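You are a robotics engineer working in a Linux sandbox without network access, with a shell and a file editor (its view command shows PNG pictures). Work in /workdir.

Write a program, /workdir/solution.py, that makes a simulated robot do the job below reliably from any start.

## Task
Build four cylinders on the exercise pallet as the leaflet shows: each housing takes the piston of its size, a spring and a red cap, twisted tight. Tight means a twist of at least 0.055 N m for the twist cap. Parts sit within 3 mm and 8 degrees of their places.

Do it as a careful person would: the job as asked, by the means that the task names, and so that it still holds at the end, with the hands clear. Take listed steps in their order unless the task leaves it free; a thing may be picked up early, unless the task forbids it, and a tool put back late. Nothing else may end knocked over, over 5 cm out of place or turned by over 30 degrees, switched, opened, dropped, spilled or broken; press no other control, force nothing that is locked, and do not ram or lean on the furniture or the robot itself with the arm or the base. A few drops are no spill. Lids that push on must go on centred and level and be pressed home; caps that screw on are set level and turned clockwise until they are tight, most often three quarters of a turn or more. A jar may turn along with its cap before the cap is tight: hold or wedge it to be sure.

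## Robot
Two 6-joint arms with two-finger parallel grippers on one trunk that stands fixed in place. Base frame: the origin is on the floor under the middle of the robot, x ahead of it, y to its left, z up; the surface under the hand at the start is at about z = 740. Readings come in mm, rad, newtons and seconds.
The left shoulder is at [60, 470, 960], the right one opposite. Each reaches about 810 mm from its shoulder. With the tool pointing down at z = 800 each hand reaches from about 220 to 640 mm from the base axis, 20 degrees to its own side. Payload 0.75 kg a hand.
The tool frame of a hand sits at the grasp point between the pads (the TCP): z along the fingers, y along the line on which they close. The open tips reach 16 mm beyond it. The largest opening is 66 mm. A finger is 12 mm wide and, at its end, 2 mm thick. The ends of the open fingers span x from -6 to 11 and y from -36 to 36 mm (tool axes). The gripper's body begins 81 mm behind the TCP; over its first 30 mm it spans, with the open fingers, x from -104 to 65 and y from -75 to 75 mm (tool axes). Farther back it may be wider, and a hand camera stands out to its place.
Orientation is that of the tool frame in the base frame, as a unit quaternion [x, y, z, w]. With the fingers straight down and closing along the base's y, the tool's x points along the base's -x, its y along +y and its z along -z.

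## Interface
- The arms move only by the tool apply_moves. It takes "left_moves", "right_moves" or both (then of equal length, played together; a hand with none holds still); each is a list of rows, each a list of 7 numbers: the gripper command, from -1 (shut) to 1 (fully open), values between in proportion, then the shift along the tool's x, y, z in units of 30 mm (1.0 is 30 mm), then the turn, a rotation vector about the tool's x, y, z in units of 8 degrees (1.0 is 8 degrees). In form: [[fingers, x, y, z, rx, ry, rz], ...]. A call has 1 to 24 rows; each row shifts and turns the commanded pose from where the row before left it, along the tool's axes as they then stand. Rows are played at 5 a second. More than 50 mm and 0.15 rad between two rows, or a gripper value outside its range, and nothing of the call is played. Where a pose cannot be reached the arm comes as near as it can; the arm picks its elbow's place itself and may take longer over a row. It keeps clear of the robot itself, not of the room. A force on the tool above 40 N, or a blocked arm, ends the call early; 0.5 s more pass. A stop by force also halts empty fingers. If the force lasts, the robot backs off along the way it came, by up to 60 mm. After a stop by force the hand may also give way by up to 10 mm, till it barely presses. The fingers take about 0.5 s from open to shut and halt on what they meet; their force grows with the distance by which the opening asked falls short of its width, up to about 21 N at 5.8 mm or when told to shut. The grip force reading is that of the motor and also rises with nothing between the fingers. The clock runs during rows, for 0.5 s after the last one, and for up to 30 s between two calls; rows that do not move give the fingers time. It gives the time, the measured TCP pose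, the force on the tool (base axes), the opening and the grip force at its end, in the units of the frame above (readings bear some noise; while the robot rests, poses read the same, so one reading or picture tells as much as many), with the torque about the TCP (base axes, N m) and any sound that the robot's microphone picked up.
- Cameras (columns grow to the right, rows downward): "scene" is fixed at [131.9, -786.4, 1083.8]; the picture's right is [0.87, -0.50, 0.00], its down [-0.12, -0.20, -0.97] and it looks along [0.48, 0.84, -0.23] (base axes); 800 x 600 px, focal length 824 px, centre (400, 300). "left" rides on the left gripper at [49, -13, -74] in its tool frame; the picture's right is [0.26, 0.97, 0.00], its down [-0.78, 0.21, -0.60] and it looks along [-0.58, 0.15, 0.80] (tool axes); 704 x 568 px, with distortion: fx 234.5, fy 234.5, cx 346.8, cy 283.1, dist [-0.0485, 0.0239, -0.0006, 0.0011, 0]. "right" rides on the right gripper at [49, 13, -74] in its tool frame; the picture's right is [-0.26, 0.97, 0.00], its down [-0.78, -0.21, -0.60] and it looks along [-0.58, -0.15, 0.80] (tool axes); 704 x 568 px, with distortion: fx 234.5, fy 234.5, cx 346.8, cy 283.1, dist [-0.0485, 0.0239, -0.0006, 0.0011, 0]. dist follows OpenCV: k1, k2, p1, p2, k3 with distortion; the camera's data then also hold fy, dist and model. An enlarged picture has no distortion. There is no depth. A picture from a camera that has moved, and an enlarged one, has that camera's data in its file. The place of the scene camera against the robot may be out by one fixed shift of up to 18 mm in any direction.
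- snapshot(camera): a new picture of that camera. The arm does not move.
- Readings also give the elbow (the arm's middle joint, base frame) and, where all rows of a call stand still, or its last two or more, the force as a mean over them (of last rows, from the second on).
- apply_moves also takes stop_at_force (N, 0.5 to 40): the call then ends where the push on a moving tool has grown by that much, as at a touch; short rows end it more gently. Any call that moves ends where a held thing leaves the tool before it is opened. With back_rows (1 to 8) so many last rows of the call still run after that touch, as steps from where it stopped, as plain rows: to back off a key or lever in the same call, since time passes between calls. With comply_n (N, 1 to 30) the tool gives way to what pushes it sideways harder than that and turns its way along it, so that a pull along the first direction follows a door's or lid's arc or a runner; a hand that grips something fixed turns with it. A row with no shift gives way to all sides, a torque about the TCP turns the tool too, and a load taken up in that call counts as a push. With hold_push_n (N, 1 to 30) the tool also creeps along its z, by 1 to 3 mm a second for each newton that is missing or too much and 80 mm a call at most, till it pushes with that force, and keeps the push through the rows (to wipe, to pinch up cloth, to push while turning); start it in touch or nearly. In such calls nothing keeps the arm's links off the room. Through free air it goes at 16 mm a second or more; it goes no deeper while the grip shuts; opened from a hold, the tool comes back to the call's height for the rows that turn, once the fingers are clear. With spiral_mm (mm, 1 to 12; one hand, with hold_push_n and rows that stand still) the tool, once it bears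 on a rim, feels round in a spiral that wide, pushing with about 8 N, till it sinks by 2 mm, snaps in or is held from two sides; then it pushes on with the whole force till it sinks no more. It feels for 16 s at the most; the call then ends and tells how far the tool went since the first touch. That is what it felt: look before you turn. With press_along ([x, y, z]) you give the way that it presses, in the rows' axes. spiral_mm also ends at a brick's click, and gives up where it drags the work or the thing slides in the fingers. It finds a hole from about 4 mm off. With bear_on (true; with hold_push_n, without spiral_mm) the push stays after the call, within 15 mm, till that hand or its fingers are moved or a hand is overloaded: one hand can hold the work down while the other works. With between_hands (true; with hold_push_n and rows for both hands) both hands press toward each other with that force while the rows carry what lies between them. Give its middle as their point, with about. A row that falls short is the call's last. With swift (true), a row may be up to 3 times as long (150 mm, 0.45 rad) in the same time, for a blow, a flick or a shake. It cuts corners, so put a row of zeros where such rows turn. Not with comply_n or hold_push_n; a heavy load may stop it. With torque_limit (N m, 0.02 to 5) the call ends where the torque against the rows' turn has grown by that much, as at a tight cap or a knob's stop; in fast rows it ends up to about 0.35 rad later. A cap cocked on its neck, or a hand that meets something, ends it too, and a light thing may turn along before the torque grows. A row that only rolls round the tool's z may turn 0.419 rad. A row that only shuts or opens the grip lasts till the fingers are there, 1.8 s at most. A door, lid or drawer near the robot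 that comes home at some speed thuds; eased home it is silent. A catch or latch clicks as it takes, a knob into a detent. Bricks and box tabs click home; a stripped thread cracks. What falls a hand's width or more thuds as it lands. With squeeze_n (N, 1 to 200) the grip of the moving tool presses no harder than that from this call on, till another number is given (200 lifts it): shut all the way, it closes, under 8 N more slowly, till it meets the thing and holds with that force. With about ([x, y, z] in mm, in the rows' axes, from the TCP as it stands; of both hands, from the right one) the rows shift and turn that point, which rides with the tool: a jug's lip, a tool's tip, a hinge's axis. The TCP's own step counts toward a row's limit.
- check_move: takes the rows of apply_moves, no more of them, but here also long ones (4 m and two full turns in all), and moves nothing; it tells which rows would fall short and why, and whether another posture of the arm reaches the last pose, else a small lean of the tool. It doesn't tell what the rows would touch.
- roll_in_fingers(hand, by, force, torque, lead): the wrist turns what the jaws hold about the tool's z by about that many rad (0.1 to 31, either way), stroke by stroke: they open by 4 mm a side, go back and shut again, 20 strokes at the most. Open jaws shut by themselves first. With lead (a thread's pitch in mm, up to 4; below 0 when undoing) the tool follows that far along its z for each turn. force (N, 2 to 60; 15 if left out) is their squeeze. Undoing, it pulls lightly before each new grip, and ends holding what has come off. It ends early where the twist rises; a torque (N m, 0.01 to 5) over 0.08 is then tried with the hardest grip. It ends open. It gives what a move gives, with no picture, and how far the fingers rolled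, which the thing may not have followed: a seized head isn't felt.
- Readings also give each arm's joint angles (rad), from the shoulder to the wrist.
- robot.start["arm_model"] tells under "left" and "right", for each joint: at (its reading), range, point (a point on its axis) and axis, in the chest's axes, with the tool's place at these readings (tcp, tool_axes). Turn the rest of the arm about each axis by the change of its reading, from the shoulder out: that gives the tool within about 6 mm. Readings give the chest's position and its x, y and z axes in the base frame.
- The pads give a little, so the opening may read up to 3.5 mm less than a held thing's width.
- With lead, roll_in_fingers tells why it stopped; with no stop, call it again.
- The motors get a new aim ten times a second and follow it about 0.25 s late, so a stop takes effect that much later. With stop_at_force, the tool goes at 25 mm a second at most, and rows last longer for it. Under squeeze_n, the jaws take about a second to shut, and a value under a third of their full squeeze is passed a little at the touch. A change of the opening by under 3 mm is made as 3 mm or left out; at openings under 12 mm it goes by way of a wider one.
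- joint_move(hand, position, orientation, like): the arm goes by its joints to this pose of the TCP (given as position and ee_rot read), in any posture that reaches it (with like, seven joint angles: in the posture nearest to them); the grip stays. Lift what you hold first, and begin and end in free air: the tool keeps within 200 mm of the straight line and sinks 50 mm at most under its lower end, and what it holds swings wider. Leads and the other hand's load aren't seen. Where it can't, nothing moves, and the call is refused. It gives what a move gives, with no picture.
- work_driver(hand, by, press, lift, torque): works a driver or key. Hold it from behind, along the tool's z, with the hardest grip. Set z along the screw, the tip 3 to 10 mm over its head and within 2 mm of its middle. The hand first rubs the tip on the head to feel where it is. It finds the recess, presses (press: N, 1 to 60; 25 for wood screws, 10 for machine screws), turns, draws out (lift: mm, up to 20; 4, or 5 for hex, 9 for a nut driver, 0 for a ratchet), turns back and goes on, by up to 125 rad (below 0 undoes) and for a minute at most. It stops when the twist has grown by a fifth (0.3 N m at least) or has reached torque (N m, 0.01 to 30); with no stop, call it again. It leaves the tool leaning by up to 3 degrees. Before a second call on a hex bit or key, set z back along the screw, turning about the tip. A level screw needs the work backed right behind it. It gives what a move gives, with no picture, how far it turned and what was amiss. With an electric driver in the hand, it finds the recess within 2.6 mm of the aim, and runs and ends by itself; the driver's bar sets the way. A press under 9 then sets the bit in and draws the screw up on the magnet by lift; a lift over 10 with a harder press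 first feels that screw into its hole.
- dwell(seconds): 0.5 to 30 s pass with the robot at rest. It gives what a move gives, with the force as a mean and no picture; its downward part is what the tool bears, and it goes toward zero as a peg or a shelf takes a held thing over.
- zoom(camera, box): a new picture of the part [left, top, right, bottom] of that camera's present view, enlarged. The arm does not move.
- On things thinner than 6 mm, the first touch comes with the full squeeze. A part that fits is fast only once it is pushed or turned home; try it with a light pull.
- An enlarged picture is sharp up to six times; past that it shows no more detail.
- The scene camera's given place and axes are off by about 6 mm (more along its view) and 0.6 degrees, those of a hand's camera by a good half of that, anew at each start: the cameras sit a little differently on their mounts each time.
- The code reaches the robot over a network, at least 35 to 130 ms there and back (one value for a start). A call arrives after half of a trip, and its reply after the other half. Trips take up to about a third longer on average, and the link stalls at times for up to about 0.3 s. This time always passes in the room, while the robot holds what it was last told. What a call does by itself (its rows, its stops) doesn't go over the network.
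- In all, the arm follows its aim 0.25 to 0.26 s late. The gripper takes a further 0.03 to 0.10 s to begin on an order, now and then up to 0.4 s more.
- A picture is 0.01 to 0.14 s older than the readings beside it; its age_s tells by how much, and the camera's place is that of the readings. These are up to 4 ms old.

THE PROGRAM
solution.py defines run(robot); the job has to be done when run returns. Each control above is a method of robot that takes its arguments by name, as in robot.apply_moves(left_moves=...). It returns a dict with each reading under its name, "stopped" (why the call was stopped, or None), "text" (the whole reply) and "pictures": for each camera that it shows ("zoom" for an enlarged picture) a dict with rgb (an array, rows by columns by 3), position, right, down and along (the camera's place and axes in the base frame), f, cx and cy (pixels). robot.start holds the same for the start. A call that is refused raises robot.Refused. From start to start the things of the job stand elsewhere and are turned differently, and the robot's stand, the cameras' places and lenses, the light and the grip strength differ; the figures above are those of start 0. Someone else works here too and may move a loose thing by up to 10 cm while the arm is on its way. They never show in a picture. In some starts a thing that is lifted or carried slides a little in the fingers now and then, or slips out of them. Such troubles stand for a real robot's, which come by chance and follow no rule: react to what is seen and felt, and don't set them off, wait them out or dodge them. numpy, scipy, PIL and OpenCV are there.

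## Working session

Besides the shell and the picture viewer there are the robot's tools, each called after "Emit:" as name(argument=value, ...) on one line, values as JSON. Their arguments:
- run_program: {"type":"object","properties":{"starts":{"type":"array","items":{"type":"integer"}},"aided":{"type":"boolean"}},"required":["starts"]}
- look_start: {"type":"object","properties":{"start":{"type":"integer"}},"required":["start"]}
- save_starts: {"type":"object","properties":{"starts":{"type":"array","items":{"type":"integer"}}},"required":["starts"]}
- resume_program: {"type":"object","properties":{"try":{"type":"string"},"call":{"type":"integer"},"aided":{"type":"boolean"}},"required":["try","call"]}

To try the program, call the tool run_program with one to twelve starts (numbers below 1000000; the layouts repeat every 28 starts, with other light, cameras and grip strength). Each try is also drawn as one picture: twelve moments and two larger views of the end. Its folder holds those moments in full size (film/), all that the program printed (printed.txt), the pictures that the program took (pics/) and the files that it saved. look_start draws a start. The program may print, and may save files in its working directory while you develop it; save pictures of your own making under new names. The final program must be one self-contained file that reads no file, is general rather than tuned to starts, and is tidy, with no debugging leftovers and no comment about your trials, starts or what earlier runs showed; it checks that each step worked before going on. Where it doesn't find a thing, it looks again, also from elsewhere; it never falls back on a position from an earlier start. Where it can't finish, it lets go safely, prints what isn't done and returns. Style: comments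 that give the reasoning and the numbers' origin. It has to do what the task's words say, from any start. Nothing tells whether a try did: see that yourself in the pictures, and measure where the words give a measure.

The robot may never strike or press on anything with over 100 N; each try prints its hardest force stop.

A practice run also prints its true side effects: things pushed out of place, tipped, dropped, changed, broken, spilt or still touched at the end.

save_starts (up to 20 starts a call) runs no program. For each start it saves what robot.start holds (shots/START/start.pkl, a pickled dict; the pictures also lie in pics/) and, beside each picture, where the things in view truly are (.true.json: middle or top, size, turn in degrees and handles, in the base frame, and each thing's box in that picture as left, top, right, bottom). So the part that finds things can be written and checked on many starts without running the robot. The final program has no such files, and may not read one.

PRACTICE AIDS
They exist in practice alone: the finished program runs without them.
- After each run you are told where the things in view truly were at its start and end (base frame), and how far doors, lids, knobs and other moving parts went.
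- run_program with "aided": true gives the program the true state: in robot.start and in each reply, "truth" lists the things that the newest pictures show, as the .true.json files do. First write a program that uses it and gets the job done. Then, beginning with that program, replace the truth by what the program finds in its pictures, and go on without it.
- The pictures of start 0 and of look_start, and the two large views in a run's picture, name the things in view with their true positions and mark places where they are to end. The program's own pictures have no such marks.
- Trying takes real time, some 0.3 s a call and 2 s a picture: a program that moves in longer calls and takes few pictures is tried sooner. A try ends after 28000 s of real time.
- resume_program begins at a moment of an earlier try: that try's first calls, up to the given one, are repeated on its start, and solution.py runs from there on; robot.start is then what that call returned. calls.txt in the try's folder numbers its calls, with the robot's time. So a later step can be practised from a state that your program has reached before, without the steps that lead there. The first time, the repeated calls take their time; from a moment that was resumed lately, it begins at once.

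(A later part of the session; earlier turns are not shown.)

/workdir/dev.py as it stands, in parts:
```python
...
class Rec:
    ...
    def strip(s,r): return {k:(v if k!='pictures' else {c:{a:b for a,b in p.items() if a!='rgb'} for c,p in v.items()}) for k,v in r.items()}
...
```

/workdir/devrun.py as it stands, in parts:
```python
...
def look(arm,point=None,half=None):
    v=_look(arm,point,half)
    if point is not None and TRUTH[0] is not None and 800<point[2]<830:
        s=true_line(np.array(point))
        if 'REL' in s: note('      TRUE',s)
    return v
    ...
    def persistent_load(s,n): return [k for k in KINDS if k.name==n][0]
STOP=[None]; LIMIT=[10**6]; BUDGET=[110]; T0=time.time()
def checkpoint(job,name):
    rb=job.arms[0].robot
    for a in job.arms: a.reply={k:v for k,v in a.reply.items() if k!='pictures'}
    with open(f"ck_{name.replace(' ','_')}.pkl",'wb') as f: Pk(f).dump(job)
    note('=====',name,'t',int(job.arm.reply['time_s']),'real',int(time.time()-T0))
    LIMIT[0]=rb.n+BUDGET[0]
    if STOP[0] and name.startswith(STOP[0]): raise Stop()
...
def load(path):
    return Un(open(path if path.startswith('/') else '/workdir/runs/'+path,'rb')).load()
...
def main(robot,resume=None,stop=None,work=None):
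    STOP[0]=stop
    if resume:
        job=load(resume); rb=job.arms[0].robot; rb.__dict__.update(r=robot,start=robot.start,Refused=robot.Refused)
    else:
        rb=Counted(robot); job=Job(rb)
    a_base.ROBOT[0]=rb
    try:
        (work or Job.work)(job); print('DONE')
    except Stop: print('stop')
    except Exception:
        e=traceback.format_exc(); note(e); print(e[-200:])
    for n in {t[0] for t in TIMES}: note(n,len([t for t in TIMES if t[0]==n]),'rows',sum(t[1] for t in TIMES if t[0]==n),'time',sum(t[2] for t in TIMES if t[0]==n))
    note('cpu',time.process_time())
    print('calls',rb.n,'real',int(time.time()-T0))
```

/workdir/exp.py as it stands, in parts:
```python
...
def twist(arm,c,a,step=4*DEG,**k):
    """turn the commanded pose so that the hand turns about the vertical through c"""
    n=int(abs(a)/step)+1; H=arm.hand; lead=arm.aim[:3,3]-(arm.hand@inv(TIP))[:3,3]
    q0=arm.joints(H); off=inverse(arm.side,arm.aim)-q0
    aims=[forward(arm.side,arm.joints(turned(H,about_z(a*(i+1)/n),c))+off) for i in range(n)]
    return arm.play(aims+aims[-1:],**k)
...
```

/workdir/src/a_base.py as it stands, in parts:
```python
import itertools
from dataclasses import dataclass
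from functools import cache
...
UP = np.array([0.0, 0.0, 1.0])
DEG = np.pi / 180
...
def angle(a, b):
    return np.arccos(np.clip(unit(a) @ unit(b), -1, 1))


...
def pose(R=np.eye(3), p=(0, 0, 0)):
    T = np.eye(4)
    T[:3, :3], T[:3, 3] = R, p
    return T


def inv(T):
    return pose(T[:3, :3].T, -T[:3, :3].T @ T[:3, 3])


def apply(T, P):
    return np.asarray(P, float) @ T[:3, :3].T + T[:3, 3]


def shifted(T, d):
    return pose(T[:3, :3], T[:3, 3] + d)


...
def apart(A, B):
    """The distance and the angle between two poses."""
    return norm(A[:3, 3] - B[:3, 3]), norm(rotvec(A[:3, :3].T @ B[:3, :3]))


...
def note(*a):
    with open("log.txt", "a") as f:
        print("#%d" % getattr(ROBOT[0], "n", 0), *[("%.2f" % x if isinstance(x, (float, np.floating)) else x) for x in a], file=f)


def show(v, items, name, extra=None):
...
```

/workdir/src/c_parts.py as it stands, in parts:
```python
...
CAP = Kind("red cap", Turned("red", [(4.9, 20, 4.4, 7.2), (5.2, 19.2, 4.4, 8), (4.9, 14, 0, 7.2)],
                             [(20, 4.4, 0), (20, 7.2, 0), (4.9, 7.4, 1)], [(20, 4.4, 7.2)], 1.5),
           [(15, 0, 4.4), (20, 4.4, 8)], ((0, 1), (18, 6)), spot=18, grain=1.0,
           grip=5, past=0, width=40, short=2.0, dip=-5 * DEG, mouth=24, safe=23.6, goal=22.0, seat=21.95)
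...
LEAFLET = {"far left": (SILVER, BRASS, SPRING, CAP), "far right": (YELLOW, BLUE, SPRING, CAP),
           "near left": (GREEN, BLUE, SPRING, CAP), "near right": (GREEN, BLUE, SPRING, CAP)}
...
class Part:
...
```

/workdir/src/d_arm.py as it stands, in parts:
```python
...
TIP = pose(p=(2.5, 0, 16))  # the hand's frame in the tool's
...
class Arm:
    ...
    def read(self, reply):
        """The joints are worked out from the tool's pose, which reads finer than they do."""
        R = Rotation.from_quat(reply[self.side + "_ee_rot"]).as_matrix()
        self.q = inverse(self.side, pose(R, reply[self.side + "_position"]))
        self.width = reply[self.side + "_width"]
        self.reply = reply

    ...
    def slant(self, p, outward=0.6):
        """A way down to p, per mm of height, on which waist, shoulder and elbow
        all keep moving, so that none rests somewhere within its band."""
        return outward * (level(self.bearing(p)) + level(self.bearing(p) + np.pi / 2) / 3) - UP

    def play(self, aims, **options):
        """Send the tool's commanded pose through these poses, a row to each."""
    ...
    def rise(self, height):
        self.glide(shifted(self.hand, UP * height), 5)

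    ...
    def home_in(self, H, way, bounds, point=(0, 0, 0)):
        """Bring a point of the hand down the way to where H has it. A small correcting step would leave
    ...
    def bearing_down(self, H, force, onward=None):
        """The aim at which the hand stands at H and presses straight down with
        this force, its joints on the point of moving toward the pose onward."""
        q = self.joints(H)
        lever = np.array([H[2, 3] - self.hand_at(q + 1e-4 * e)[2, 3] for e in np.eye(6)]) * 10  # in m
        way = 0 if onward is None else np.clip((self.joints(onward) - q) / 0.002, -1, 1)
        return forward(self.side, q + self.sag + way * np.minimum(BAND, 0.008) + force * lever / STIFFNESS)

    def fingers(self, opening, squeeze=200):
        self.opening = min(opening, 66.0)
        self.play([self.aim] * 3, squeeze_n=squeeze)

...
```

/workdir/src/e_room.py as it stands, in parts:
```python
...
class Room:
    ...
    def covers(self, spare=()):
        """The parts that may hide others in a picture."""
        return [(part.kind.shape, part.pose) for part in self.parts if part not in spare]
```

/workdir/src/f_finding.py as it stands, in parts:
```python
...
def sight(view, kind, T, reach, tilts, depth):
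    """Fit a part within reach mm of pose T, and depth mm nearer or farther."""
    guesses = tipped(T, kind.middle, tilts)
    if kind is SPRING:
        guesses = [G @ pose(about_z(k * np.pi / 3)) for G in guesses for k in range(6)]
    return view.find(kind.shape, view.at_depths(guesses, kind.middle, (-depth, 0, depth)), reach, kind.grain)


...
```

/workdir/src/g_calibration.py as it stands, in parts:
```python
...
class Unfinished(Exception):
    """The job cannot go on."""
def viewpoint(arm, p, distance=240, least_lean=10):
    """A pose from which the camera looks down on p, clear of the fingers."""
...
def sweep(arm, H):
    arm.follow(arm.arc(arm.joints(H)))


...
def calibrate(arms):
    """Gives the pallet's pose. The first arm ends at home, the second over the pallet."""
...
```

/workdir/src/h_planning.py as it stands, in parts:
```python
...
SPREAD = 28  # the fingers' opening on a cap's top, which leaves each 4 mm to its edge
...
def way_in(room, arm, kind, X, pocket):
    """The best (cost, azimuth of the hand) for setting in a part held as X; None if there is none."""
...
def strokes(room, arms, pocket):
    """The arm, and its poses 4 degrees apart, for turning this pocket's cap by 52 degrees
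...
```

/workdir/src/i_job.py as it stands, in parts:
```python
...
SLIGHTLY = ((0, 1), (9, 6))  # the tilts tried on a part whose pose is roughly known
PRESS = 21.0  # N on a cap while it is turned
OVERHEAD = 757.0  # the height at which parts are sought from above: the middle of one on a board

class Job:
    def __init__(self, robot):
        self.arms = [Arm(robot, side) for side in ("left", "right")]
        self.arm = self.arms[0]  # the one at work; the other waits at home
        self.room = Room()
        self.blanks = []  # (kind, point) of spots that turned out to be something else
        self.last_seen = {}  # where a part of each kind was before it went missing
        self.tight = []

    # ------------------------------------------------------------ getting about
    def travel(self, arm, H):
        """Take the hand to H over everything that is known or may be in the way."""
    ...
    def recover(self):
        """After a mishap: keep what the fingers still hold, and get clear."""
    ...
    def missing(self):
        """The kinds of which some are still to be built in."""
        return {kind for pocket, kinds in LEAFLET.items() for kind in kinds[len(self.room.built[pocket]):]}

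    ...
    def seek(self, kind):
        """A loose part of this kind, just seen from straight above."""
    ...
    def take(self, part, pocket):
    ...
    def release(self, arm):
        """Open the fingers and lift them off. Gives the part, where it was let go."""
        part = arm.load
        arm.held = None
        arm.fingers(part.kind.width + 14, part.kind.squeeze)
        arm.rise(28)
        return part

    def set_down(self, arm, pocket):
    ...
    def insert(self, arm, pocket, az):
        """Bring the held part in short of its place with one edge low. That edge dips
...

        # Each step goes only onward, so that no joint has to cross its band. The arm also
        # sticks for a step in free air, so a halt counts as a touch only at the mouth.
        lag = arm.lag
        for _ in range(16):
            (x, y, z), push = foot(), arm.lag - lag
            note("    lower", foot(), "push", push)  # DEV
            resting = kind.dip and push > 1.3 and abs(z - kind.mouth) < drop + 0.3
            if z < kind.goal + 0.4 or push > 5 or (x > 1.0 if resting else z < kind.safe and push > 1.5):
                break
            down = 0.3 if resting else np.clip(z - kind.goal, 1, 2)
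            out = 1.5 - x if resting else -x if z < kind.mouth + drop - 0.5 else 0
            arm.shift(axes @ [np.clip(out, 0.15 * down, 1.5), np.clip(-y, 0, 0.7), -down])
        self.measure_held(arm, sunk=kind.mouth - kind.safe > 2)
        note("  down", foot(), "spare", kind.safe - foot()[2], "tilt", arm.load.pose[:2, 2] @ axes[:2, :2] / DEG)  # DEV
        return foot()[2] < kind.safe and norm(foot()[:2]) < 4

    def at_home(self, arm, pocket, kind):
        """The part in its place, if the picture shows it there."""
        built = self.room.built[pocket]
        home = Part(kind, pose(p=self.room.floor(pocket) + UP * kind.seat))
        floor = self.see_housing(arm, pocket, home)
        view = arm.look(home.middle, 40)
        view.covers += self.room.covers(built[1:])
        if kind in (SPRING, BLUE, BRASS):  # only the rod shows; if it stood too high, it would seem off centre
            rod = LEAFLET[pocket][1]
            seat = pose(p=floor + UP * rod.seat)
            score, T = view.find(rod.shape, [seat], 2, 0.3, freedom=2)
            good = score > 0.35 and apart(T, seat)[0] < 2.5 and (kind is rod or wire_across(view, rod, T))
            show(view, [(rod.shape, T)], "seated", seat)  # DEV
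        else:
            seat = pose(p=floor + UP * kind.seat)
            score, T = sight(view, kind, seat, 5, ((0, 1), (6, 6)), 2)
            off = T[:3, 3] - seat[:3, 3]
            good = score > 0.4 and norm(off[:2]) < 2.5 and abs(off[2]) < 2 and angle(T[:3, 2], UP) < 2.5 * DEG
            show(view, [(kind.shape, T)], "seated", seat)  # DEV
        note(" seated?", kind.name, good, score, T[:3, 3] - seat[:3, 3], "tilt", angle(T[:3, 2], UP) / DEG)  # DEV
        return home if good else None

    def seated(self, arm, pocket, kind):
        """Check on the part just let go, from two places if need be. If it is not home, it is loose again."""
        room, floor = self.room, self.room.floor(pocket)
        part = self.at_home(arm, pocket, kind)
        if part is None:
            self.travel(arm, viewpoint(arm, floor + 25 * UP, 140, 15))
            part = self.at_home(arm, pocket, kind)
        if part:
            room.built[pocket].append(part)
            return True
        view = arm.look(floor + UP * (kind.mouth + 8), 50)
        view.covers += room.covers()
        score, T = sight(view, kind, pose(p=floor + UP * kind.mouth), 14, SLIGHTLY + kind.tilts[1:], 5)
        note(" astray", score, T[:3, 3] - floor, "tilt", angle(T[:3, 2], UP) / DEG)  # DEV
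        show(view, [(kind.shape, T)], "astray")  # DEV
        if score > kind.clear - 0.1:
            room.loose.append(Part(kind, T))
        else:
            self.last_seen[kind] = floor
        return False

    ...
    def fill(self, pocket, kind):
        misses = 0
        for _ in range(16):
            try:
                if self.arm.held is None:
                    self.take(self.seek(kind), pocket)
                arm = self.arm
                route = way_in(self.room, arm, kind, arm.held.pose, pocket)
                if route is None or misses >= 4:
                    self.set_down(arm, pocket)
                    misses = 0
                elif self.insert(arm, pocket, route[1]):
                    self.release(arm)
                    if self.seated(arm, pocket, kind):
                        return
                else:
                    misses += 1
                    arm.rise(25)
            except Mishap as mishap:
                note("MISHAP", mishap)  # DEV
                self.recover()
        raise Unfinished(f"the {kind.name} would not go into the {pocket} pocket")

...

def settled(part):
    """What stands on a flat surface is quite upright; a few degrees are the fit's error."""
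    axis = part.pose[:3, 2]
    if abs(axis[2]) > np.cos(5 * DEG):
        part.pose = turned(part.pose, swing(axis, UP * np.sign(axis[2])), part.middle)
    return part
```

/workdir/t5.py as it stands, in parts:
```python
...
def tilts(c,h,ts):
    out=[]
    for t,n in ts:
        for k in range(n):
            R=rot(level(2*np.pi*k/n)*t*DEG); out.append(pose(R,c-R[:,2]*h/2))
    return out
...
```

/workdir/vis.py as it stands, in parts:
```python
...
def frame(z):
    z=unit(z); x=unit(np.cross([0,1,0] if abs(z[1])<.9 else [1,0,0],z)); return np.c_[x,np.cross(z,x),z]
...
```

```bash
cd /workdir; ls -ld --time-style=full-iso runs/034* | awk '{print $7,$9}'; python3 - <<'E'
def sub(path,a,b):
    s=open(path).read(); assert a in s,(path,a); open(path,'w').write(s.replace(a,b,1))
d='src/d_arm.py'
sub(d,'''    def fingers(self, opening''','''    def twist(self, p):
        """The torque on the tool about the upright through p, in N m; it includes the joints' friction."""
        lever = ((self.hand @ inv(TIP))[:3, 3] - p) / 1000
        return (self.reply[self.side + "_ft_torque"] + np.cross(lever, self.reply[self.side + "_force"]))[2]

    def fingers(self, opening''')
g='src/g_calibration.py'
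j='src/i_job.py'
s=open(j).read()
a=s.index("    def seated(self"); b=s.index("def settled(part)")
s=s[:a]+'''    def confirm(self, arm, pocket, kind):
        """Check on a part that should be home, from two places if need be. It then counts
        as built, or as loose where it is seen, or as missing."""
        room, floor = self.room, self.room.floor(pocket)
        part = self.at_home(arm, pocket, kind)
        H = viewpoint(arm, floor + 25 * UP, 140, 15)
        if part is None and H is not None:
            self.travel(arm, H)
            part = self.at_home(arm, pocket, kind)
        if part:
            return room.built[pocket].append(part)
        view = arm.look(floor + UP * (kind.mouth + 8), 50)
        view.covers += room.covers()
        score, T = sight(view, kind, pose(p=floor + UP * kind.mouth), 14, SLIGHTLY + kind.tilts[1:], 5)
        note(" astray", score, T[:3, 3] - floor, "tilt", angle(T[:3, 2], UP) / DEG)  # DEV
        show(view, [(kind.shape, T)], "astray")  # DEV
        if score > kind.clear - 0.1:
            room.loose.append(Part(kind, T))
        else:
            self.last_seen[kind] = floor

    def turn_cap(self, pocket):
        """One stroke with both fingertips pressed on the cap's top. A grip on its rim would take the
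        housing along; this way the housing is wedged against the pocket's floor. Notes the twist
        felt in the stroke's first 39 degrees, in which a fresh cap still runs free: its stop is at 45."""
        built = self.room.built[pocket]
        top = apply(built[-1].pose, UP * CAP.shape.height)
        arm, poses = strokes(self.room, sorted(self.arms, key=lambda arm: arm is not self.arm), pocket)
        way, arm.opening = arm.slant(top), SPREAD
        self.travel(arm, shifted(poses[0], -22 * way))
        built.pop()
        self.confirm(arm, pocket, CAP)
        if built[-1].kind is not CAP:
            return
        shift = (built[-1].middle - top) * [1, 1, 0]
        poses = [shifted(H, shift) for H in poses]
        if apart(arm.hand, poses[0])[0] > 40:
            self.travel(arm, shifted(poses[0], -22 * way))
        arm.home_in(shifted(poses[0], 2.5 * UP), way, (1.5, 1.5, 2))
        arm.play([arm.bearing_down(poses[0], PRESS * t) for t in (0.1, 0.25, 0.5, 0.75, 1, 1)])
        aims, felt = [arm.bearing_down(H, PRESS, onward) for H, onward in zip(poses, poses[1:])], []
        for piece in (aims[:4], aims[4:7], aims[7:10], aims[10:]):
            arm.play(piece)
            felt.append(arm.twist(top + shift))
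        H = arm.hand
        note("  twist", arm.side, "lean", np.arccos(-poses[0][2, 2]) / DEG, "drift", apply(H, [5.05, 0, 0]) - top - shift, "F", arm.reply[arm.side + "_force"][2], np.array(felt) * 100)  # DEV
        arm.play([arm.bearing_down(H, PRESS * t) for t in (0.5, 0)] + [arm.bearing_down(shifted(H, UP * z), 0) for z in (8, 16, 22)])
        self.twists[pocket].append(np.mean(felt[:3]))

    def gain(self, pocket):
        """The twist that the cap has taken at its stop: that of the last two strokes, less the first one's,
        which is all friction. Pressed as they are, the fingertips give about 0.11 N m before they slide."""
        felt = self.twists[pocket]
        return np.mean(felt[-2:]) - felt[0] if len(felt) >= 3 else 0.0

    def advance(self, pocket, step):
        """Do the next thing toward this step of the leaflet. True once it is done."""
        kind, built, arm = LEAFLET[pocket][step], self.room.built[pocket], self.arm
        if len(built) > step:
            if kind is not CAP:
                return True
            if self.gain(pocket) < TIGHT and len(self.twists[pocket]) < 6:
                self.turn_cap(pocket)
                return False
            built.pop()
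            self.confirm(arm, pocket, CAP)
            note(" GAIN", self.gain(pocket) * 100, len(self.twists[pocket]))  # DEV
            return len(built) > step
        self.twists[pocket] = []
        if arm.held is None:
            self.misses = 0
            self.take(self.seek(kind), pocket)
            return False
        route = way_in(self.room, arm, kind, arm.held.pose, pocket)
        if route is None or self.misses >= 4:
            self.set_down(arm, pocket)
        elif self.insert(arm, pocket, route[1]):
            self.release(arm)
            self.confirm(arm, pocket, kind)
        else:
            self.misses += 1
            arm.rise(25)
        return False

    def carry_out(self, pocket, step):
        shaken = False
        for _ in range(50):
            try:
                if shaken:
                    self.recover()
                    shaken = False
                if self.advance(pocket, step):
                    return
            except Mishap as mishap:
                note("MISHAP", mishap)  # DEV
                shaken = True
        raise Unfinished(f"the {LEAFLET[pocket][step].name} would not go into the {pocket} pocket")

    def work(self):
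        if self.room.pallet is None:  # DEV
            self.room.pallet = calibrate(self.arms[::-1])  # DEV
        #FINAL self.room.pallet = calibrate(self.arms[::-1])
        for step, pocket in itertools.product(range(4), LEAFLET):
            if len(self.room.built[pocket]) > step:  # DEV
                continue  # DEV
            self.checkpoint(f"{step} {pocket}")  # DEV
            self.carry_out(pocket, step)
        self.checkpoint("end")  # DEV

    def leave(self):
        """Put down whatever is still held, and take the hand away."""
        arm = self.arm
        for _ in range(3):
            with suppress(Mishap, Unfinished):
                if arm.held:
                    self.recover()
                if arm.held:
                    self.set_down(arm, next(iter(LEAFLET)))
                if self.room.pallet is None:
                    return sweep(arm, arm.home)
                return self.travel(arm, arm.home)

    def report(self):
        for pocket, kinds in LEAFLET.items():
            lacking = [kind.name for kind in kinds[len(self.room.built[pocket]):]]
            if lacking:
                print(f"Not done: the {pocket} cylinder lacks its {', '.join(lacking)}.")
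            elif self.gain(pocket) < TIGHT:
                print(f"Not sure: the {pocket} cap is on and was turned, but not felt to be tight.")
            else:
                print(f"The {pocket} cylinder is built; its cap took {self.gain(pocket):.2f} N m.")


def run(robot):
    job = Job(robot)
    try:
        job.work()
    except (Unfinished, Mishap) as reason:
        print(f"Stopped: {reason}.")
    finally:
        job.leave()
        job.report()


'''+s[b:]
# settled() belongs with the finding helpers
a=s.index("def settled(part)"); open('src/f_finding.py','a').write("\n\n"+s[a:]); s=s[:a].rstrip()+"\n"
s=s.replace("        self.tight = []\n","        self.twists = {pocket: [] for pocket in LEAFLET}  # what each stroke on its cap felt\n        self.misses = 0  # how often the held part has failed to go in\n")
s=s.replace("PRESS = 21.0  # N on a cap while it is turned\n","PRESS = 22.0  # N on a cap while it is turned; with the joints' friction it stays short of the stop at 40\nTIGHT = 0.06  # N m, a little over the task's 0.055\n")
s=s.replace('''            if z < kind.goal + 0.4 or push > 5 or (x > 1.0 if resting else z < kind.safe and push > 1.5):
                break
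            down = 0.3 if resting else np.clip(z - kind.goal, 1, 2)
''','''            if z < kind.goal + 0.4 or push > 5 or (z < kind.safe and push > 1.5 and (x > 1.0 or not resting)):
                break
            down = 0.3 if resting and x < 1.0 else np.clip(z - kind.goal, 1, 2)
''')
s=s.replace('''        return home if good else None
''','''        if kind is CAP:  # the fingertips will be aimed by it
            home.pose[:2, 3] = T[:2, 3]
        return home if good else None
''')
s=s.replace("view.covers += self.room.covers(built[1:])","view.covers += self.room.covers(built[1:] if kind is not CAP else built)")
open(j,'w').write(s)
sub('src/a_base.py',"from dataclasses","from contextlib import suppress\nfrom dataclasses")
sub('devrun.py',"(work or Job.work)(job); print('DONE')","(work or Job.work)(job); job.leave(); job.report(); print('DONE')")
sub('devrun.py',"BUDGET=[110]","BUDGET=[170]")
E
cat > build.py <<'E'
import re,glob
out=['''"""Builds four cylinders on the exercise pallet: housings, pistons, springs, then caps twisted tight.

The arms are soft and their readings are degrees off, so the program first calibrates each arm and its
camera on the pallet. It finds parts by colour, fits their outlines in enlarged pictures, and measures
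each again before it grasps it, in the fingers, and in its place. Lengths are in mm, in the base frame.
"""
''']
for f in sorted(glob.glob('/workdir/src/[a-z]_*.py')):
    s=re.sub(r'# DEV-BEGIN.*?# DEV-END\n','',open(f).read(),flags=re.S)
    s=''.join(l for l in s.splitlines(True) if not l.rstrip().endswith('# DEV'))
    s=s.replace('#FINAL ','').replace('except Mishap as mishap:','except Mishap:')
    out.append(s.strip('\n')+'\n')
open('/workdir/final.py','w').write(out[0]+'\n\n'.join(out[1:]))
E
python3 build.py; python3 -m pyflakes final.py; python3 -c "import final"; wc final.py; grep -n "note(\|show(\|DEV" final.py; ./go.sh zzz; cat solution.py
```

```text
15:54:05.295039063 runs/034_start17
15:54:18.647039626 runs/034_start20
15:54:03.651038994 runs/034_start3
15:54:04.443039027 runs/034_start5
15:54:20.031039685 runs/034_start6
15:54:06.035039094 runs/034_start9
 1630 10538 77404 final.py
import sys; sys.path.insert(0,'/workdir')
import devrun
def run(robot): devrun.main(robot,stop='zzz')
python3.13: No module named pyflakes
```

```bash
cd /workdir; nproc; df -h . | tail -1; du -sh runs/044* runs/042* runs | tail -3; free -g | head -2
```

```text
2
/dev/vda        252G  3.1G   79G   4% /
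101M	runs/044_start17
147M	runs/042_start17
1.3G	runs
               total        used        free      shared  buff/cache   available
Mem:               3           0           3           0           0           3
```

Emit:
run_program(starts=[113,114,115,116])

```text
start 113: the program ran to its end; ended at 624 s after 451 calls; force stops 0; side effects: cy pallet is still touched; picture: runs/046_start113/film.png
truly, at the start (base frame, mm): narrow housing middle [635.0, 418.0, 760.0], turned 81.0 degrees; narrow piston middle [485.0, 358.0, 760.0], turned 154.0 degrees; piston spring middle [504.0, -177.0, 756.0], turned -130.0 degrees; wide housing middle [483.0, 230.0, 760.0], turned -176.0 degrees; wide piston middle [677.0, 251.0, 755.0], turned 124.0 degrees; piston spring middle [553.0, -330.0, 756.0], turned -79.0 degrees; wide housing middle [542.0, 342.0, 760.0], turned -61.0 degrees; wide piston middle [612.0, 284.0, 760.0], turned -90.0 degrees; piston spring middle [498.0, -277.0, 756.0], turned 136.0 degrees; wide housing middle [629.0, 190.0, 760.0], turned 35.0 degrees; wide piston middle [454.0, 440.0, 755.0], turned -48.0 degrees; piston spring middle [483.0, -233.0, 756.0], turned -29.0 degrees; twist cap middle [602.0, -132.0, 762.0], turned -88.0 degrees; twist cap middle [604.0, -201.0, 762.0], turned -63.0 degrees; twist cap middle [606.0, -271.0, 762.0], turned -38.0 degrees; twist cap middle [608.0, -341.0, 762.0], turned -13.0 degrees
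truly, at the end (base frame, mm): narrow housing middle [575.0, 68.0, 803.0], turned -8.0 degrees; piston spring middle [692.0, 53.0, 747.0], turned -138.0 degrees; wide housing middle [576.0, 0.0, 801.0], turned -67.0 degrees; piston spring middle [553.0, -330.0, 756.0], turned -79.0 degrees; wide housing middle [465.0, 0.0, 801.0], turned 69.0 degrees; wide piston middle [576.0, 1.0, 804.0], turned 170.0 degrees; piston spring middle [337.0, 15.0, 747.0], turned -18.0 degrees; wide housing middle [465.0, 68.0, 801.0], turned 20.0 degrees; piston spring middle [346.0, 38.0, 748.0], turned -149.0 degrees; twist cap middle [602.0, -132.0, 762.0], turned -88.0 degrees; twist cap middle [604.0, -201.0, 762.0], turned -63.0 degrees; twist cap middle [606.0, -271.0, 762.0], turned -38.0 degrees; twist cap middle [608.0, -341.0, 762.0], turned -13.0 degrees; pallet fixture middle [520.0, 35.0, 755.0], turned -90.0 degrees; exercise pallet middle [520.0, 34.0, 772.0], turned -90.0 degrees; cylinder leaflet middle [819.0, 96.0, 873.0], turned -91.0 degrees
stop
calls 451 real 755

start 114: the program ran to its end; ended at 775 s after 474 calls; force stops 1, the hardest at 40 N; side effects: none; picture: runs/046_start114/film.png
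truly, at the start (base frame, mm): narrow housing middle [467.0, 232.0, 760.0], turned -71.0 degrees; narrow piston middle [621.0, 329.0, 760.0], turned 71.0 degrees; piston spring middle [646.0, -358.0, 756.0], turned -17.0 degrees; wide housing middle [645.0, 200.0, 760.0], turned 97.0 degrees; wide piston middle [453.0, 423.0, 755.0], turned -127.0 degrees; piston spring middle [476.0, -188.0, 756.0], turned -70.0 degrees; wide housing middle [452.0, 307.0, 757.0], turned 48.0 degrees; wide piston middle [589.0, 133.0, 747.0], turned 16.0 degrees; piston spring middle [495.0, -289.0, 756.0], turned -100.0 degrees; wide housing middle [671.0, 272.0, 759.0], turned -4.0 degrees; wide piston middle [621.0, 276.0, 760.0], turned -168.0 degrees; piston spring middle [457.0, -351.0, 756.0], turned -36.0 degrees; twist cap middle [599.0, -134.0, 762.0], turned -91.0 degrees; twist cap middle [598.0, -204.0, 762.0], turned -66.0 degrees; twist cap middle [597.0, -274.0, 762.0], turned -41.0 degrees; twist cap middle [595.0, -343.0, 762.0], turned -16.0 degrees
truly, at the end (base frame, mm): narrow housing middle [576.0, 68.0, 801.0], turned 87.0 degrees; narrow piston middle [577.0, 68.0, 804.0], turned -35.0 degrees; piston spring middle [646.0, -358.0, 756.0], turned -17.0 degrees; wide housing middle [576.0, 0.0, 801.0], turned 26.0 degrees; piston spring middle [476.0, -188.0, 756.0], turned -70.0 degrees; wide housing middle [465.0, 69.0, 801.0], turned -173.0 degrees; wide piston middle [334.0, 32.0, 747.0], turned -27.0 degrees; piston spring middle [495.0, -289.0, 756.0], turned -100.0 degrees; wide housing middle [465.0, 0.0, 801.0], turned -53.0 degrees; wide piston middle [576.0, 0.0, 804.0], turned 97.0 degrees; piston spring middle [457.0, -351.0, 756.0],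 turned -36.0 degrees; twist cap middle [599.0, -134.0, 762.0], turned -91.0 degrees; twist cap middle [598.0, -204.0, 762.0], turned -66.0 degrees; twist cap middle [597.0, -274.0, 762.0], turned -41.0 degrees; twist cap middle [595.0, -343.0, 762.0], turned -16.0 degrees; exercise pallet middle [521.0, 35.0, 772.0], turned -90.0 degrees
stop
calls 474 real 775

start 115: the program ran to its end; ended at 686 s after 415 calls; force stops 0; side effects: none; picture: runs/046_start115/film.png
truly, at the start (base frame, mm): narrow housing middle [456.0, 254.0, 758.0], turned 127.0 degrees; narrow piston middle [639.0, 257.0, 760.0], turned -17.0 degrees; piston spring middle [673.0, -90.0, 748.0], turned 0.0 degrees; wide housing middle [601.0, 170.0, 760.0], turned -77.0 degrees; wide piston middle [438.0, 315.0, 747.0], turned 39.0 degrees; piston spring middle [558.0, -171.0, 756.0], turned -122.0 degrees; wide housing middle [483.0, 424.0, 760.0], turned -31.0 degrees; wide piston middle [587.0, 469.0, 748.0], turned -35.0 degrees; piston spring middle [427.0, -280.0, 748.0], turned -157.0 degrees; wide housing middle [604.0, 324.0, 760.0], turned 118.0 degrees; wide piston middle [566.0, 253.0, 760.0], turned -173.0 degrees; piston spring middle [472.0, -233.0, 756.0], turned -53.0 degrees; twist cap middle [610.0, -126.0, 762.0], turned -90.0 degrees; twist cap middle [610.0, -195.0, 762.0], turned -65.0 degrees; twist cap middle [610.0, -265.0, 762.0], turned -40.0 degrees; twist cap middle [610.0, -335.0, 762.0], turned -15.0 degrees
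truly, at the end (base frame, mm): narrow housing middle [576.0, 68.0, 801.0], turned -90.0 degrees; piston spring middle [673.0, -90.0, 748.0], turned 0.0 degrees; wide housing middle [577.0, 0.0, 801.0], turned -135.0 degrees; wide piston middle [576.0, 1.0, 804.0], turned -33.0 degrees; piston spring middle [558.0, -171.0, 756.0], turned -122.0 degrees; wide housing middle [465.0, 0.0, 801.0], turned 85.0 degrees; wide piston middle [587.0, 469.0, 748.0], turned -35.0 degrees; piston spring middle [427.0, -280.0, 748.0], turned -157.0 degrees; wide housing middle [465.0, 68.0, 801.0], turned 88.0 degrees; wide piston middle [465.0, 68.0, 804.0], turned 167.0 degrees; piston spring middle [472.0, -233.0, 756.0], turned -53.0 degrees; twist cap middle [610.0, -126.0, 762.0], turned -90.0 degrees; twist cap middle [610.0, -195.0, 762.0], turned -65.0 degrees; twist cap middle [610.0, -265.0, 762.0], turned -40.0 degrees; twist cap middle [610.0, -335.0, 762.0], turned -15.0 degrees; air hose middle [601.0, 510.0, 743.0]
stop
calls 415 real 691

start 116: the program ran to its end; ended at 706 s after 415 calls; force stops 0; side effects: none; picture: runs/046_start116/film.png
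truly, at the start (base frame, mm): narrow housing middle [455.0, 279.0, 758.0], turned 122.0 degrees; narrow piston middle [508.0, 368.0, 760.0], turned -172.0 degrees; piston spring middle [498.0, -116.0, 756.0], turned 151.0 degrees; wide housing middle [628.0, 250.0, 760.0], turned 34.0 degrees; wide piston middle [530.0, 221.0, 760.0], turned -94.0 degrees; piston spring middle [495.0, -155.0, 756.0], turned 178.0 degrees; wide housing middle [459.0, 399.0, 758.0], turned -102.0 degrees; wide piston middle [571.0, 471.0, 747.0], turned -4.0 degrees; piston spring middle [434.0, -257.0, 748.0], turned -125.0 degrees; wide housing middle [609.0, 361.0, 760.0], turned 136.0 degrees; wide piston middle [663.0, 329.0, 760.0], turned -113.0 degrees; piston spring middle [504.0, -228.0, 756.0], turned 165.0 degrees; twist cap middle [610.0, -126.0, 762.0], turned -90.0 degrees; twist cap middle [610.0, -195.0, 762.0], turned -65.0 degrees; twist cap middle [610.0, -265.0, 762.0], turned -40.0 degrees; twist cap middle [610.0, -334.0, 762.0], turned -15.0 degrees
truly, at the end (base frame, mm): narrow housing middle [576.0, 68.0, 801.0], turned -93.0 degrees; narrow piston middle [578.0, 66.0, 810.0], turned -35.0 degrees; piston spring middle [498.0, -116.0, 756.0], turned 151.0 degrees; wide housing middle [577.0, 1.0, 801.0], turned -23.0 degrees; wide piston middle [576.0, 1.0, 804.0], turned 176.0 degrees; piston spring middle [495.0, -155.0, 756.0], turned 178.0 degrees; wide housing middle [465.0, 68.0, 801.0], turned 27.0 degrees; wide piston middle [571.0, 471.0, 747.0], turned -4.0 degrees; piston spring middle [434.0, -257.0, 748.0], turned -125.0 degrees; wide housing middle [466.0, 0.0, 801.0], turned 101.0 degrees; wide piston middle [466.0, 68.0, 804.0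], turned -141.0 degrees; piston spring middle [504.0, -228.0, 756.0], turned 165.0 degrees; twist cap middle [610.0, -126.0, 762.0], turned -90.0 degrees; twist cap middle [610.0, -195.0, 762.0], turned -65.0 degrees; twist cap middle [610.0, -265.0, 762.0], turned -40.0 degrees; twist cap middle [610.0, -334.0, 762.0], turned -15.0 degrees
stop
calls 415 real 704
```

```bash
cd /workdir; cat > sm.sh <<'E'
#!/bin/bash
for d in /workdir/runs/${1}_*; do echo "## $(basename $d) $(grep '=====' $d/log.txt | tail -1) $(grep cpu $d/log.txt | cut -d' ' -f2-)"; grep "MISHAP\|STOPPED\|SOUND\|GONE\|astray\|False\|Error\|Unfinished\|spare -\|LAG" $d/log.txt | cut -c1-${2:-120}; grep GAIN $d/log.txt | cut -d' ' -f4- | tr '\n' '|'; echo; done
E
chmod +x sm.sh; ./sm.sh 046
```

```text
## 046_start113 #280 ===== 2 far left t 393 real 459 cpu 50.39
#53 MISHAP the silver housing is not where it was
#81   down [1.5 0.7 5.5] spare -2.56 tilt [ 3.7 -0.7]
#257 LAG left [  -5.    21.    20.7   89.6  -71.9 6181.3] [-0.2  0.4  2.1  0.4  0.6 -3.1]
#262 LAG left [ -4.4  16.7  36.3  64.3 -73.2 -74.9] [-0.2  0.4  2.   0.3  0.8 -2.9]
#265 LAG left [-16.7 -12.4  67.3  42.1 -71.3 -30. ] [-0.9  0.8  1.   0.   1.  -0. ]
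#268 LAG left [ -9.5 -12.   40.1  28.5 -70.7 -19.4] [-0.9  0.8  1.  -0.   1.   0. ]
#278 LAG left [-11.1 -23.7  96.8  23.5 -90.8  -6.7] [-0.8  0.9  0.7 -0.   1.2  0. ]
#281 LAG left [-22.7  10.5  48.8  12.4 -80.1 -36. ] [-0.5 -0.1  2.1 -0.   1.1 -0.4]
#311 LAG left [ -6.   37.7  -6.9  29.3 -21.7 -50.5] [-1.2  0.7  1.4  0.5  1.2 -1.9]
#313 LAG left [ -2.7  33.7  -2.8  32.2  -8.9 -47.2] [-1.2  0.8  1.3  0.5  1.1 -1.9]
#318 LAG left [ -3.9  26.3   8.9  25.9 -19.4 -38.4] [-1.2  0.8  1.2  0.4  1.2 -1.8]
#319 LAG left [ -4.4 -35.7  69.4  19.1 -56.2  -9.2] [-0.7  0.9  0.9 -0.   1.  -0. ]
#322 LAG left [ -2.3 -38.4  58.4   7.7 -62.3  -2.4] [-0.7  0.9  0.9  0.   1.  -0. ]
#333   down [ 2.4  0.6 22.1] spare -0.64 tilt [2.1 0.4]
#334 LAG left [ -0.2 -38.7 140.    1.2 -96.2   7.5] [-0.7  1.   0.6 -0.   1.2 -0. ]
#335 LAG left [ -3.3 -30.2  58.6  13.  -58.4  -4.4] [-0.7  0.9  0.9  0.   1.  -0. ]
#338 LAG left [  0.2 -48.9 101.5   5.6 -78.3   0.3] [-0.7  1.   0.6 -0.   1.2 -0. ]
#344   down [ 2.9 -0.2 25.7] spare -4.21 tilt [0.8 0.2]
#345 LAG left [  -1.3 -119.1  297.6    3.1 -170.6    4.7] [-0.7  1.2  0.2 -0.   1.4 -0. ]
#346 LAG left [ -10.  -267.7  591.1    9.9 -329.4   -6.1] [-0.7  1.2  0.2 -0.   1.4 -0. ]
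#349 LAG left [  -4.2 -231.6  567.1    1.4 -367.7    1.5] [-0.7  1.2  0.2 -0.   1.4 -0. ]
#360   down [ 2.7  1.  24.7] spare -3.19 tilt [ 0.7 -0.1]
#361 LAG left [  -0.7 -191.4  385.1    1.1 -201.9   -0.9] [-0.7  1.2  0.2 -0.   1.3 -0. ]
#362 LAG left [  -8.6 -323.2  640.6   -1.7 -340.2    5.1] [-0.7  1.2  0.2 -0.   1.3 -0. ]
#365 LAG left [  -8.1 -261.2  558.8    8.7 -313.3    3.7] [-0.7  1.2  0.2 -0.   1.4 -0. ]
#376   down [ 2.2  0.2 25.1] spare -3.59 tilt [0.3 0.6]
#377 LAG left [  -6.6 -222.   397.1    2.5 -179.2    0.4] [-0.7  1.2  0.2 -0.   1.3 -0. ]
#379 LAG left [ -454.1    79.7  -329.6  -336.4  1082.6 -1669.3] [-0.6  1.   1.   0.5  0.6 -1.1]
#381 LAG left [   3.8 -216.6  446.2  354.   -63.7 -700. ] [-0.6  1.2  0.6  0.1  0.7 -0.4]
#384 LAG left [ -0.4 -50.4  18.5  20.5  34.  -24.3] [-0.6  1.2  0.6  0.1  0.7 -0.4]
#385 LAG left [  107.8 -1278.8  1534.    -76.4   416.    -99.5] [-0.6  1.2  0.6  0.1  0.6 -0.4]
#414 LAG left [ -603.8  -494.    761.7   397.7   515.3 -1555.6] [-0.6  1.2  0.6  0.1  0.6 -0.4]
#415 MISHAP the black spring is not where it was
#417 LAG left [  0.  -58.3  22.2  -5.1  37.7   5.6] [-0.6  1.2  0.6  0.1  0.6 -0.4]
#418 LAG left [  40.9 -355.8  148.3  -95.6  363.8  420.1] [-0.6  1.2  0.6  0.1  0.6 -0.4]
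#423 MISHAP no way to grasp the black spring
#425 LAG left [ -0.1 -60.2  15.3  -4.2  50.6   9.5] [-0.6  1.2  0.6  0.1  0.6 -0.4]
#426 LAG left [  102.6 -1274.5  1479.8   -77.9   490.9   -96. ] [-0.6  1.2  0.6  0.1  0.6 -0.4]

## 046_start114 #303 ===== 1 near left t 473 real 503 cpu 55.76
#188 LAG left [-56.6  50.1  13.6 127.9  -3.1 177.3] [-1.3  0.7  1.5  0.7  1.1  0.9]
#190 LAG left [-56.7  36.8  53.8 141.6 -31.3 150.2] [-1.3  0.9  1.3  0.8  1.2  0.9]
#199 LAG left [-176.3  538.  -283.7  168.5  -82.9  -79.7] [-1.2  0.4  1.7  0.7  1.2  1.1]
#215 MISHAP the hand did not get to the blue piston
#217 LAG left [-138.2 -228.9  894.2   90.7 -436.7 -360.8] [-1.2  1.2  0.2  0.6  1.7  1.4]
#219 LAG left [  822.8  -415.5   614.7  -595.2  -348.6 -1290.5] [-1.1  1.2  0.3  0.6  1.7  1.3]
#220   GONE blue piston [620.7 273.2 761.8]
#222 LAG left [  894.7  -899.   1691.3  -623.1  -705.3 -1756.3] [-1.   1.   0.3  0.7  1.7  1.8]
#223   GONE blue piston [453.3 420.  756.8]
#225 LAG left [ -252.3   682.6  -697.7  -613.3     2.1 -1973.5] [-0.7 -0.2  2.1  0.6  1.1  2. ]
#226   GONE blue piston [333.   28.9 746.5]
#228 LAG left [ -373.5   657.3  -719.   -769.4   -56.2 -1612.7] [-0.8 -0.3  2.3  0.8  1.1  1.7]
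#231 LAG left [ -302.5   435.3  -385.4 -1118.    123.2 -1788.2] [-0.6 -0.2  2.1  1.1  0.9  1.9]
#234 LAG left [ -354.2   757.5 -1716.4 -1546.4   305.6  -554.2] [-0.7 -0.1  2.7  1.6  1.   0.6]
#237 LAG left [ -752.2   891.8 -1396.  -2105.4   424.7  -988.3] [-0.1 -0.3  2.6  2.1  0.8  1. ]
#241 LAG left [  539.3   -38.4   275.1 -1411.1  -397.2  -606.4] [-0.7 -0.1  2.   1.4  1.3  0.7]
#244 LAG left [  746.4  -113.3   370.9 -1428.3  -374.4  -450. ] [-0.7  0.2  1.6  1.5  1.3  0.5]
#247 LAG left [  434.1    80.8  -205.1 -1433.4  -341.2  -427.4] [-0.7  0.   2.1  1.5  1.3  0.5]
#250 LAG left [  599.2   -44.3   -35.1 -1414.2  -284.   -323.3] [-0.7  0.3  1.7  1.4  1.3  0.4]
#255 LAG left [  342.1    63.2  -689.7 -1465.7  -170.5  -131.9] [-0.7  0.4  2.1  1.5  1.3  0.2]
#259 LAG left [  368.1   223.2 -1450.4 -1820.    -91.4  -157.8] [-0.7  0.5  2.3  1.9  1.4  0.2]
#260   GONE blue piston [621.5 270.4 758.9]
#263 LAG left [ 446.1 -104.4 -343.5 -846.7 -239.1  -95.2] [-0.8  0.6  1.7  0.9  1.4  0.2]
#266 LAG left [ 516.7 -134.3 -211.9 -894.5 -181.2 -176.6] [-0.7  0.8  1.3  0.9  1.5  0.2]
#271 STOPPED stopped in row 12 (left hand): the force on the tool passed its limit at 40 N (the readings are from after 
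#271 MISHAP stopped in row 12 (left hand): the force on the tool passed its limit at 40 N (the readings are from after t
#273 LAG left [-6.8  2.7 14.6 28.5 37.5 46.9] [-0.9  0.6  2.2  1.8  1.5 -0.1]
#275 LAG left [-7.4 -3.7  6.2 35.4 43.7 34.9] [-0.3  0.7  0.9 -0.   1.3  0. ]
#278 LAG left [-4.  -9.7  7.9 26.8 35.2 37.3] [-0.6  0.9  1.2  0.9  1.1 -1.9]
#280 LAG left [-2.5 -8.9 12.8 22.  28.6 38.3] [-0.6  1.   1.1  0.9  1.1 -1.8]
#356 LAG left [-51.7  81.  -43.1  31.2  -1.  127.6] [-1.3  0.7  1.6  0.8  1.1  1. ]
#358 LAG left [ -71.6  179.7 -124.7   68.3   19.5  154.9] [-1.3  0.7  1.5  0.9  1.1  0.9]
#367 LAG left [-697.8 1305.1 -340.9  362.7 -260.1 -980.4] [-0.6 -0.4  1.8  0.6  1.4  2. ]
#383 MISHAP the hand did not get to the blue piston
#385 LAG left [-158.1 -119.2  848.    75.  -422.3 -528.5] [-1.1  1.1  0.3  0.7  1.7  1.5]
#387 LAG left [  144.4  -622.4  1117.3  -676.2  -529.6 -1482.1] [-1.1  1.1  0.3  0.7  1.7  1.5]
#388   GONE blue piston [332.8  29.5 746.6]
#390 LAG left [  -31.5  -289.6   516.4  -664.3  -356.7 -1433.3] [-1.1  0.6  1.1  0.7  1.4  1.5]
#394 LAG left [  139.3  -592.2  1107.1  -666.   -535.8 -1481.4] [-1.1  1.   0.3  0.7  1.7  1.5]
#395   GONE blue piston [332.3  28.9 744.7]
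#397 LAG left [  -35.1  -279.4   504.   -658.   -355.2 -1427.1] [-1.1  0.6  1.1  0.7  1.4  1.5]
#401 LAG left [  140.5  -606.8  1141.   -661.5  -552.1 -1482.7] [-1.1  1.   0.3  0.7  1.7  1.5]
#402   GONE blue piston [332.8  28.6 743.3]
#404 LAG left [  -32.5  -283.    514.4  -655.6  -366.4 -1424. ] [-1.1  0.6  1.1  0.7  1.4  1.5]
#408 LAG left [  141.6  -603.9  1139.5  -656.7  -560.8 -1473.2] [-1.1  1.   0.3  0.7  1.7  1.5]
#409   GONE blue piston [332.5  28.9 743.7]
#411 LAG left [  -35.2  -276.1   517.2  -647.   -370.4 -1417.5] [-1.1  0.6  1.1  0.7  1.4  1.5]
#415 LAG left [  142.   -584.9  1095.7  -648.2  -547.2 -1452.7] [-1.1  1.   0.3  0.7  1.7  1.5]
#416   GONE blue piston [333.   28.4 743.8]
#418 LAG left [  -33.   -277.2   518.5  -643.7  -384.1 -1406.9] [-1.1  0.6  1.1  0.7  1.4  1.5]
#422 LAG left [  141.5  -593.4  1128.7  -645.7  -567.1 -1449.7] [-1.1  1.   0.3  0.7  1.7  1.5]
#423   GONE blue piston [332.6  28.8 743.7]
#425 LAG left [  -34.2  -279.5   532.8  -633.8  -391.6 -1411.5] [-1.1  0.6  1.1  0.7  1.4  1.5]
#429 LAG left [  139.2  -593.3  1132.1  -637.4  -581.4 -1453.3] [-1.1  1.   0.3  0.7  1.7  1.5]
#430   GONE blue piston [332.5  28.6 743.5]
#432 LAG left [  -36.3  -275.9   532.8  -625.4  -399.4 -1408. ] [-1.1  0.6  1.1  0.7  1.5  1.5]
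#436 LAG left [  140.1  -598.8  1152.7  -632.2  -594.2 -1446.1] [-1.1  1.   0.3  0.7  1.7  1.5]
#437   GONE blue piston [332.5  28.7 743.4]
#439 LAG left [  -38.4  -282.1   547.7  -617.2  -415.5 -1407.2] [-1.1  0.6  1.1  0.6  1.5  1.5]
#443 LAG left [  139.4  -582.9  1124.6  -624.5  -590.9 -1436.2] [-1.1  1.   0.3  0.7  1.7  1.5]
#444   GONE blue piston [332.7  28.5 743.2]
#446 LAG left [  -38.8  -277.    542.   -610.6  -416.  -1400.6] [-1.1  0.6  1.1  0.6  1.5  1.5]
#450 LAG left [  138.4  -609.8  1189.9  -618.   -626.  -1438.7] [-1.1  1.   0.2  0.7  1.7  1.5]
#451   GONE blue piston [332.5  28.8 743.8]
#453 LAG left [  -40.   -266.6   534.3  -602.3  -421.1 -1396.5] [-1.1  0.6  1.1  0.6  1.5  1.5]
#457 LAG left [  138.7  -591.1  1153.   -611.7  -618.1 -1424.7] [-1.1  1.   0.3  0.6  1.7  1.5]
#458   GONE blue piston [332.6  27.8 743.9]
#460 LAG left [  -39.4  -273.2   546.   -596.   -434.8 -1381.6] [-1.1  0.6  1.1  0.6  1.5  1.4]
#464 LAG left [  137.1  -589.4  1158.   -606.6  -628.2 -1422.4] [-1.1  1.   0.3  0.6  1.8  1.5]
#465   GONE blue piston [332.7  28.5 743.6]
#467 LAG left [  -40.4  -266.9   545.   -592.1  -444.3 -1381.6] [-1.1  0.6  1.1  0.6  1.5  1.4]
#471 LAG left [  138.4  -604.6  1195.3  -602.4  -645.8 -1434. ] [-1.1  1.   0.2  0.6  1.8  1.5]
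#472   GONE blue piston [333.   28.8 743.9]
#474 LAG left [  -42.3  -257.1   535.8  -581.6  -441.3 -1389.5] [-1.1  0.6  1.1  0.6  1.5  1.5]

## 046_start115 #244 ===== 1 near right t 346 real 395 cpu 45.88
#247 LAG left [  1.4 -26.6  44.2   4.7 -20.1   3.4] [-0.3  0.9  0.7  0.   1.4  0.1]
#260 MISHAP the blue piston is not where it was
#267 MISHAP the blue piston is not where it was
#275 MISHAP the blue piston is not where it was
#282 MISHAP the blue piston is not where it was
#289 MISHAP the blue piston is not where it was
#296 MISHAP the blue piston is not where it was
#303 MISHAP the blue piston is not where it was
#310 MISHAP the blue piston is not where it was
#317 MISHAP the blue piston is not where it was
#324 MISHAP the blue piston is not where it was
#331 MISHAP the blue piston is not where it was
#338 MISHAP the blue piston is not where it was
#345 MISHAP the blue piston is not where it was
#352 MISHAP the blue piston is not where it was
#359 MISHAP the blue piston is not where it was
#366 MISHAP the blue piston is not where it was
#373 MISHAP the blue piston is not where it was
#380 MISHAP the blue piston is not where it was
#387 MISHAP the blue piston is not where it was
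#394 MISHAP the blue piston is not where it was
#401 MISHAP the blue piston is not where it was
#408 MISHAP the blue piston is not where it was
#415 MISHAP the blue piston is not where it was

## 046_start116 #244 ===== 1 near right t 352 real 402 cpu 48.57
#95   down [ 0.9 -0.4  3. ] spare -0.08 tilt [7.  0.1]
#187  seated? brass piston False 0.31 [ 0.1 -1.1  1.5] tilt 0.00
#252 MISHAP the blue piston is not where it was
#259 MISHAP the blue piston is not where it was
#267 MISHAP the blue piston is not where it was
#274 MISHAP the blue piston is not where it was
#281 MISHAP the blue piston is not where it was
#288 MISHAP the blue piston is not where it was
#295 MISHAP the blue piston is not where it was
#302 MISHAP the blue piston is not where it was
#309 MISHAP the blue piston is not where it was
#316 MISHAP the blue piston is not where it was
#323 MISHAP the blue piston is not where it was
#330 MISHAP the blue piston is not where it was
#337 MISHAP the blue piston is not where it was
#344 MISHAP the blue piston is not where it was
#351 MISHAP the blue piston is not where it was
#358 MISHAP the blue piston is not where it was
#365 MISHAP the blue piston is not where it was
#372 MISHAP the blue piston is not where it was
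#379 MISHAP the blue piston is not where it was
#386 MISHAP the blue piston is not where it was
#393 MISHAP the blue piston is not where it was
#400 MISHAP the blue piston is not where it was
#407 MISHAP the blue piston is not where it was
#414 MISHAP the blue piston is not where it was
```

```bash
cd /workdir; grep -n "" runs/046_start113/log.txt | sed -n '/^[0-9]*:#24[0-9] /,/^[0-9]*:#262 /p' | cut -d: -f2- | cut -c1-150 | head -30; echo; sed -n '/^#180 /,/^#191 /p' runs/046_start114/log.txt | cut -c1-150; sed -n '186,192p' runs/046_start114/calls.txt | cut -c1-300; python3 - <<'E'
import pickle
s=pickle.load(open('/workdir/shots/17/start.pkl','rb')) if __import__('os').path.exists('/workdir/shots/17/start.pkl') else None
print([j['range'] for j in s['arm_model']['left']['joints']] if s else None)
E
```

```text
#240     lower [-1.9 -0.2 23.9] push 1.32
#241     lower [ 0.2  0.1 23.5] push 1.22
#242     lower [ 0.   0.3 21.4] push 1.12
#243     lower [ 0.5  0.1 19.9] push 1.65
#244     lower [ 0.7  0.3 17.8] push 1.45
#245     lower [ 0.9  0.3 16.8] push 1.48
#246   held 0.58 slid [0. 0. 0.] swung 0.00 pitch 44.88 w 7.20 y -0.07
#246   down [ 0.9  0.3 16.8] spare 2.22 tilt [ 7.7 -0.3]
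#249     housing 0.72 [ 1.2 -0.7  0.3] n 396
#250  seated? blue piston True 0.46 [-0.1  0.3 -0.9] tilt 0.00
#250 ===== 1 near right t 345 real 407
#250   travel left [450.7 457.6 903. ] lift 0 rows 15 q [-0.   0.1  1.9 -0.   0.9  0. ]
#253   recognise blue piston 0.65 [451.9 442.  757.1] tilt 22.52 low 742.09 tint 1.00
#253  grasp left cost 2.26 lean 12.21 pitch 25.00 way [ 0.6  0.2 -1. ] open 24.50
#253   travel left [425.6 436.3 799.5] lift 0 rows 31 q [-0.2  0.3  2.   0.3  0.8 -3. ]
#256   watch blue piston 0.73 moved [-1.1 -0.9 -2.3] tilt 30.82 low 739.36
#257 LAG left [  -5.    21.    20.7   89.6  -71.9 6181.3] [-0.2  0.4  2.1  0.4  0.6 -3.1]
#258     home [-7.2 -0.2 -3.3]
#259     home [-1.3  0.8 -1.6]
#260   watch blue piston 0.63 moved [-0.1  0.4  0.3] tilt 30.63 low 739.63
#261   shut miss [-1.2  0.5 -1.9] w 7.20
#262 LAG left [ -4.4  16.7  36.3  64.3 -73.2 -74.9] [-0.2  0.4  2.   0.3  0.8 -2.9]

186 275.4 s snapshot
187 275.6 s zoom
188 280.6 s apply_moves
189 280.6 s zoom
190 283.8 s apply_moves
191 284.5 s apply_moves
192 285.3 s apply_movesTraceback (most recent call last):
  File "<stdin>", line 3, in <module>
KeyError: 'joints'
```

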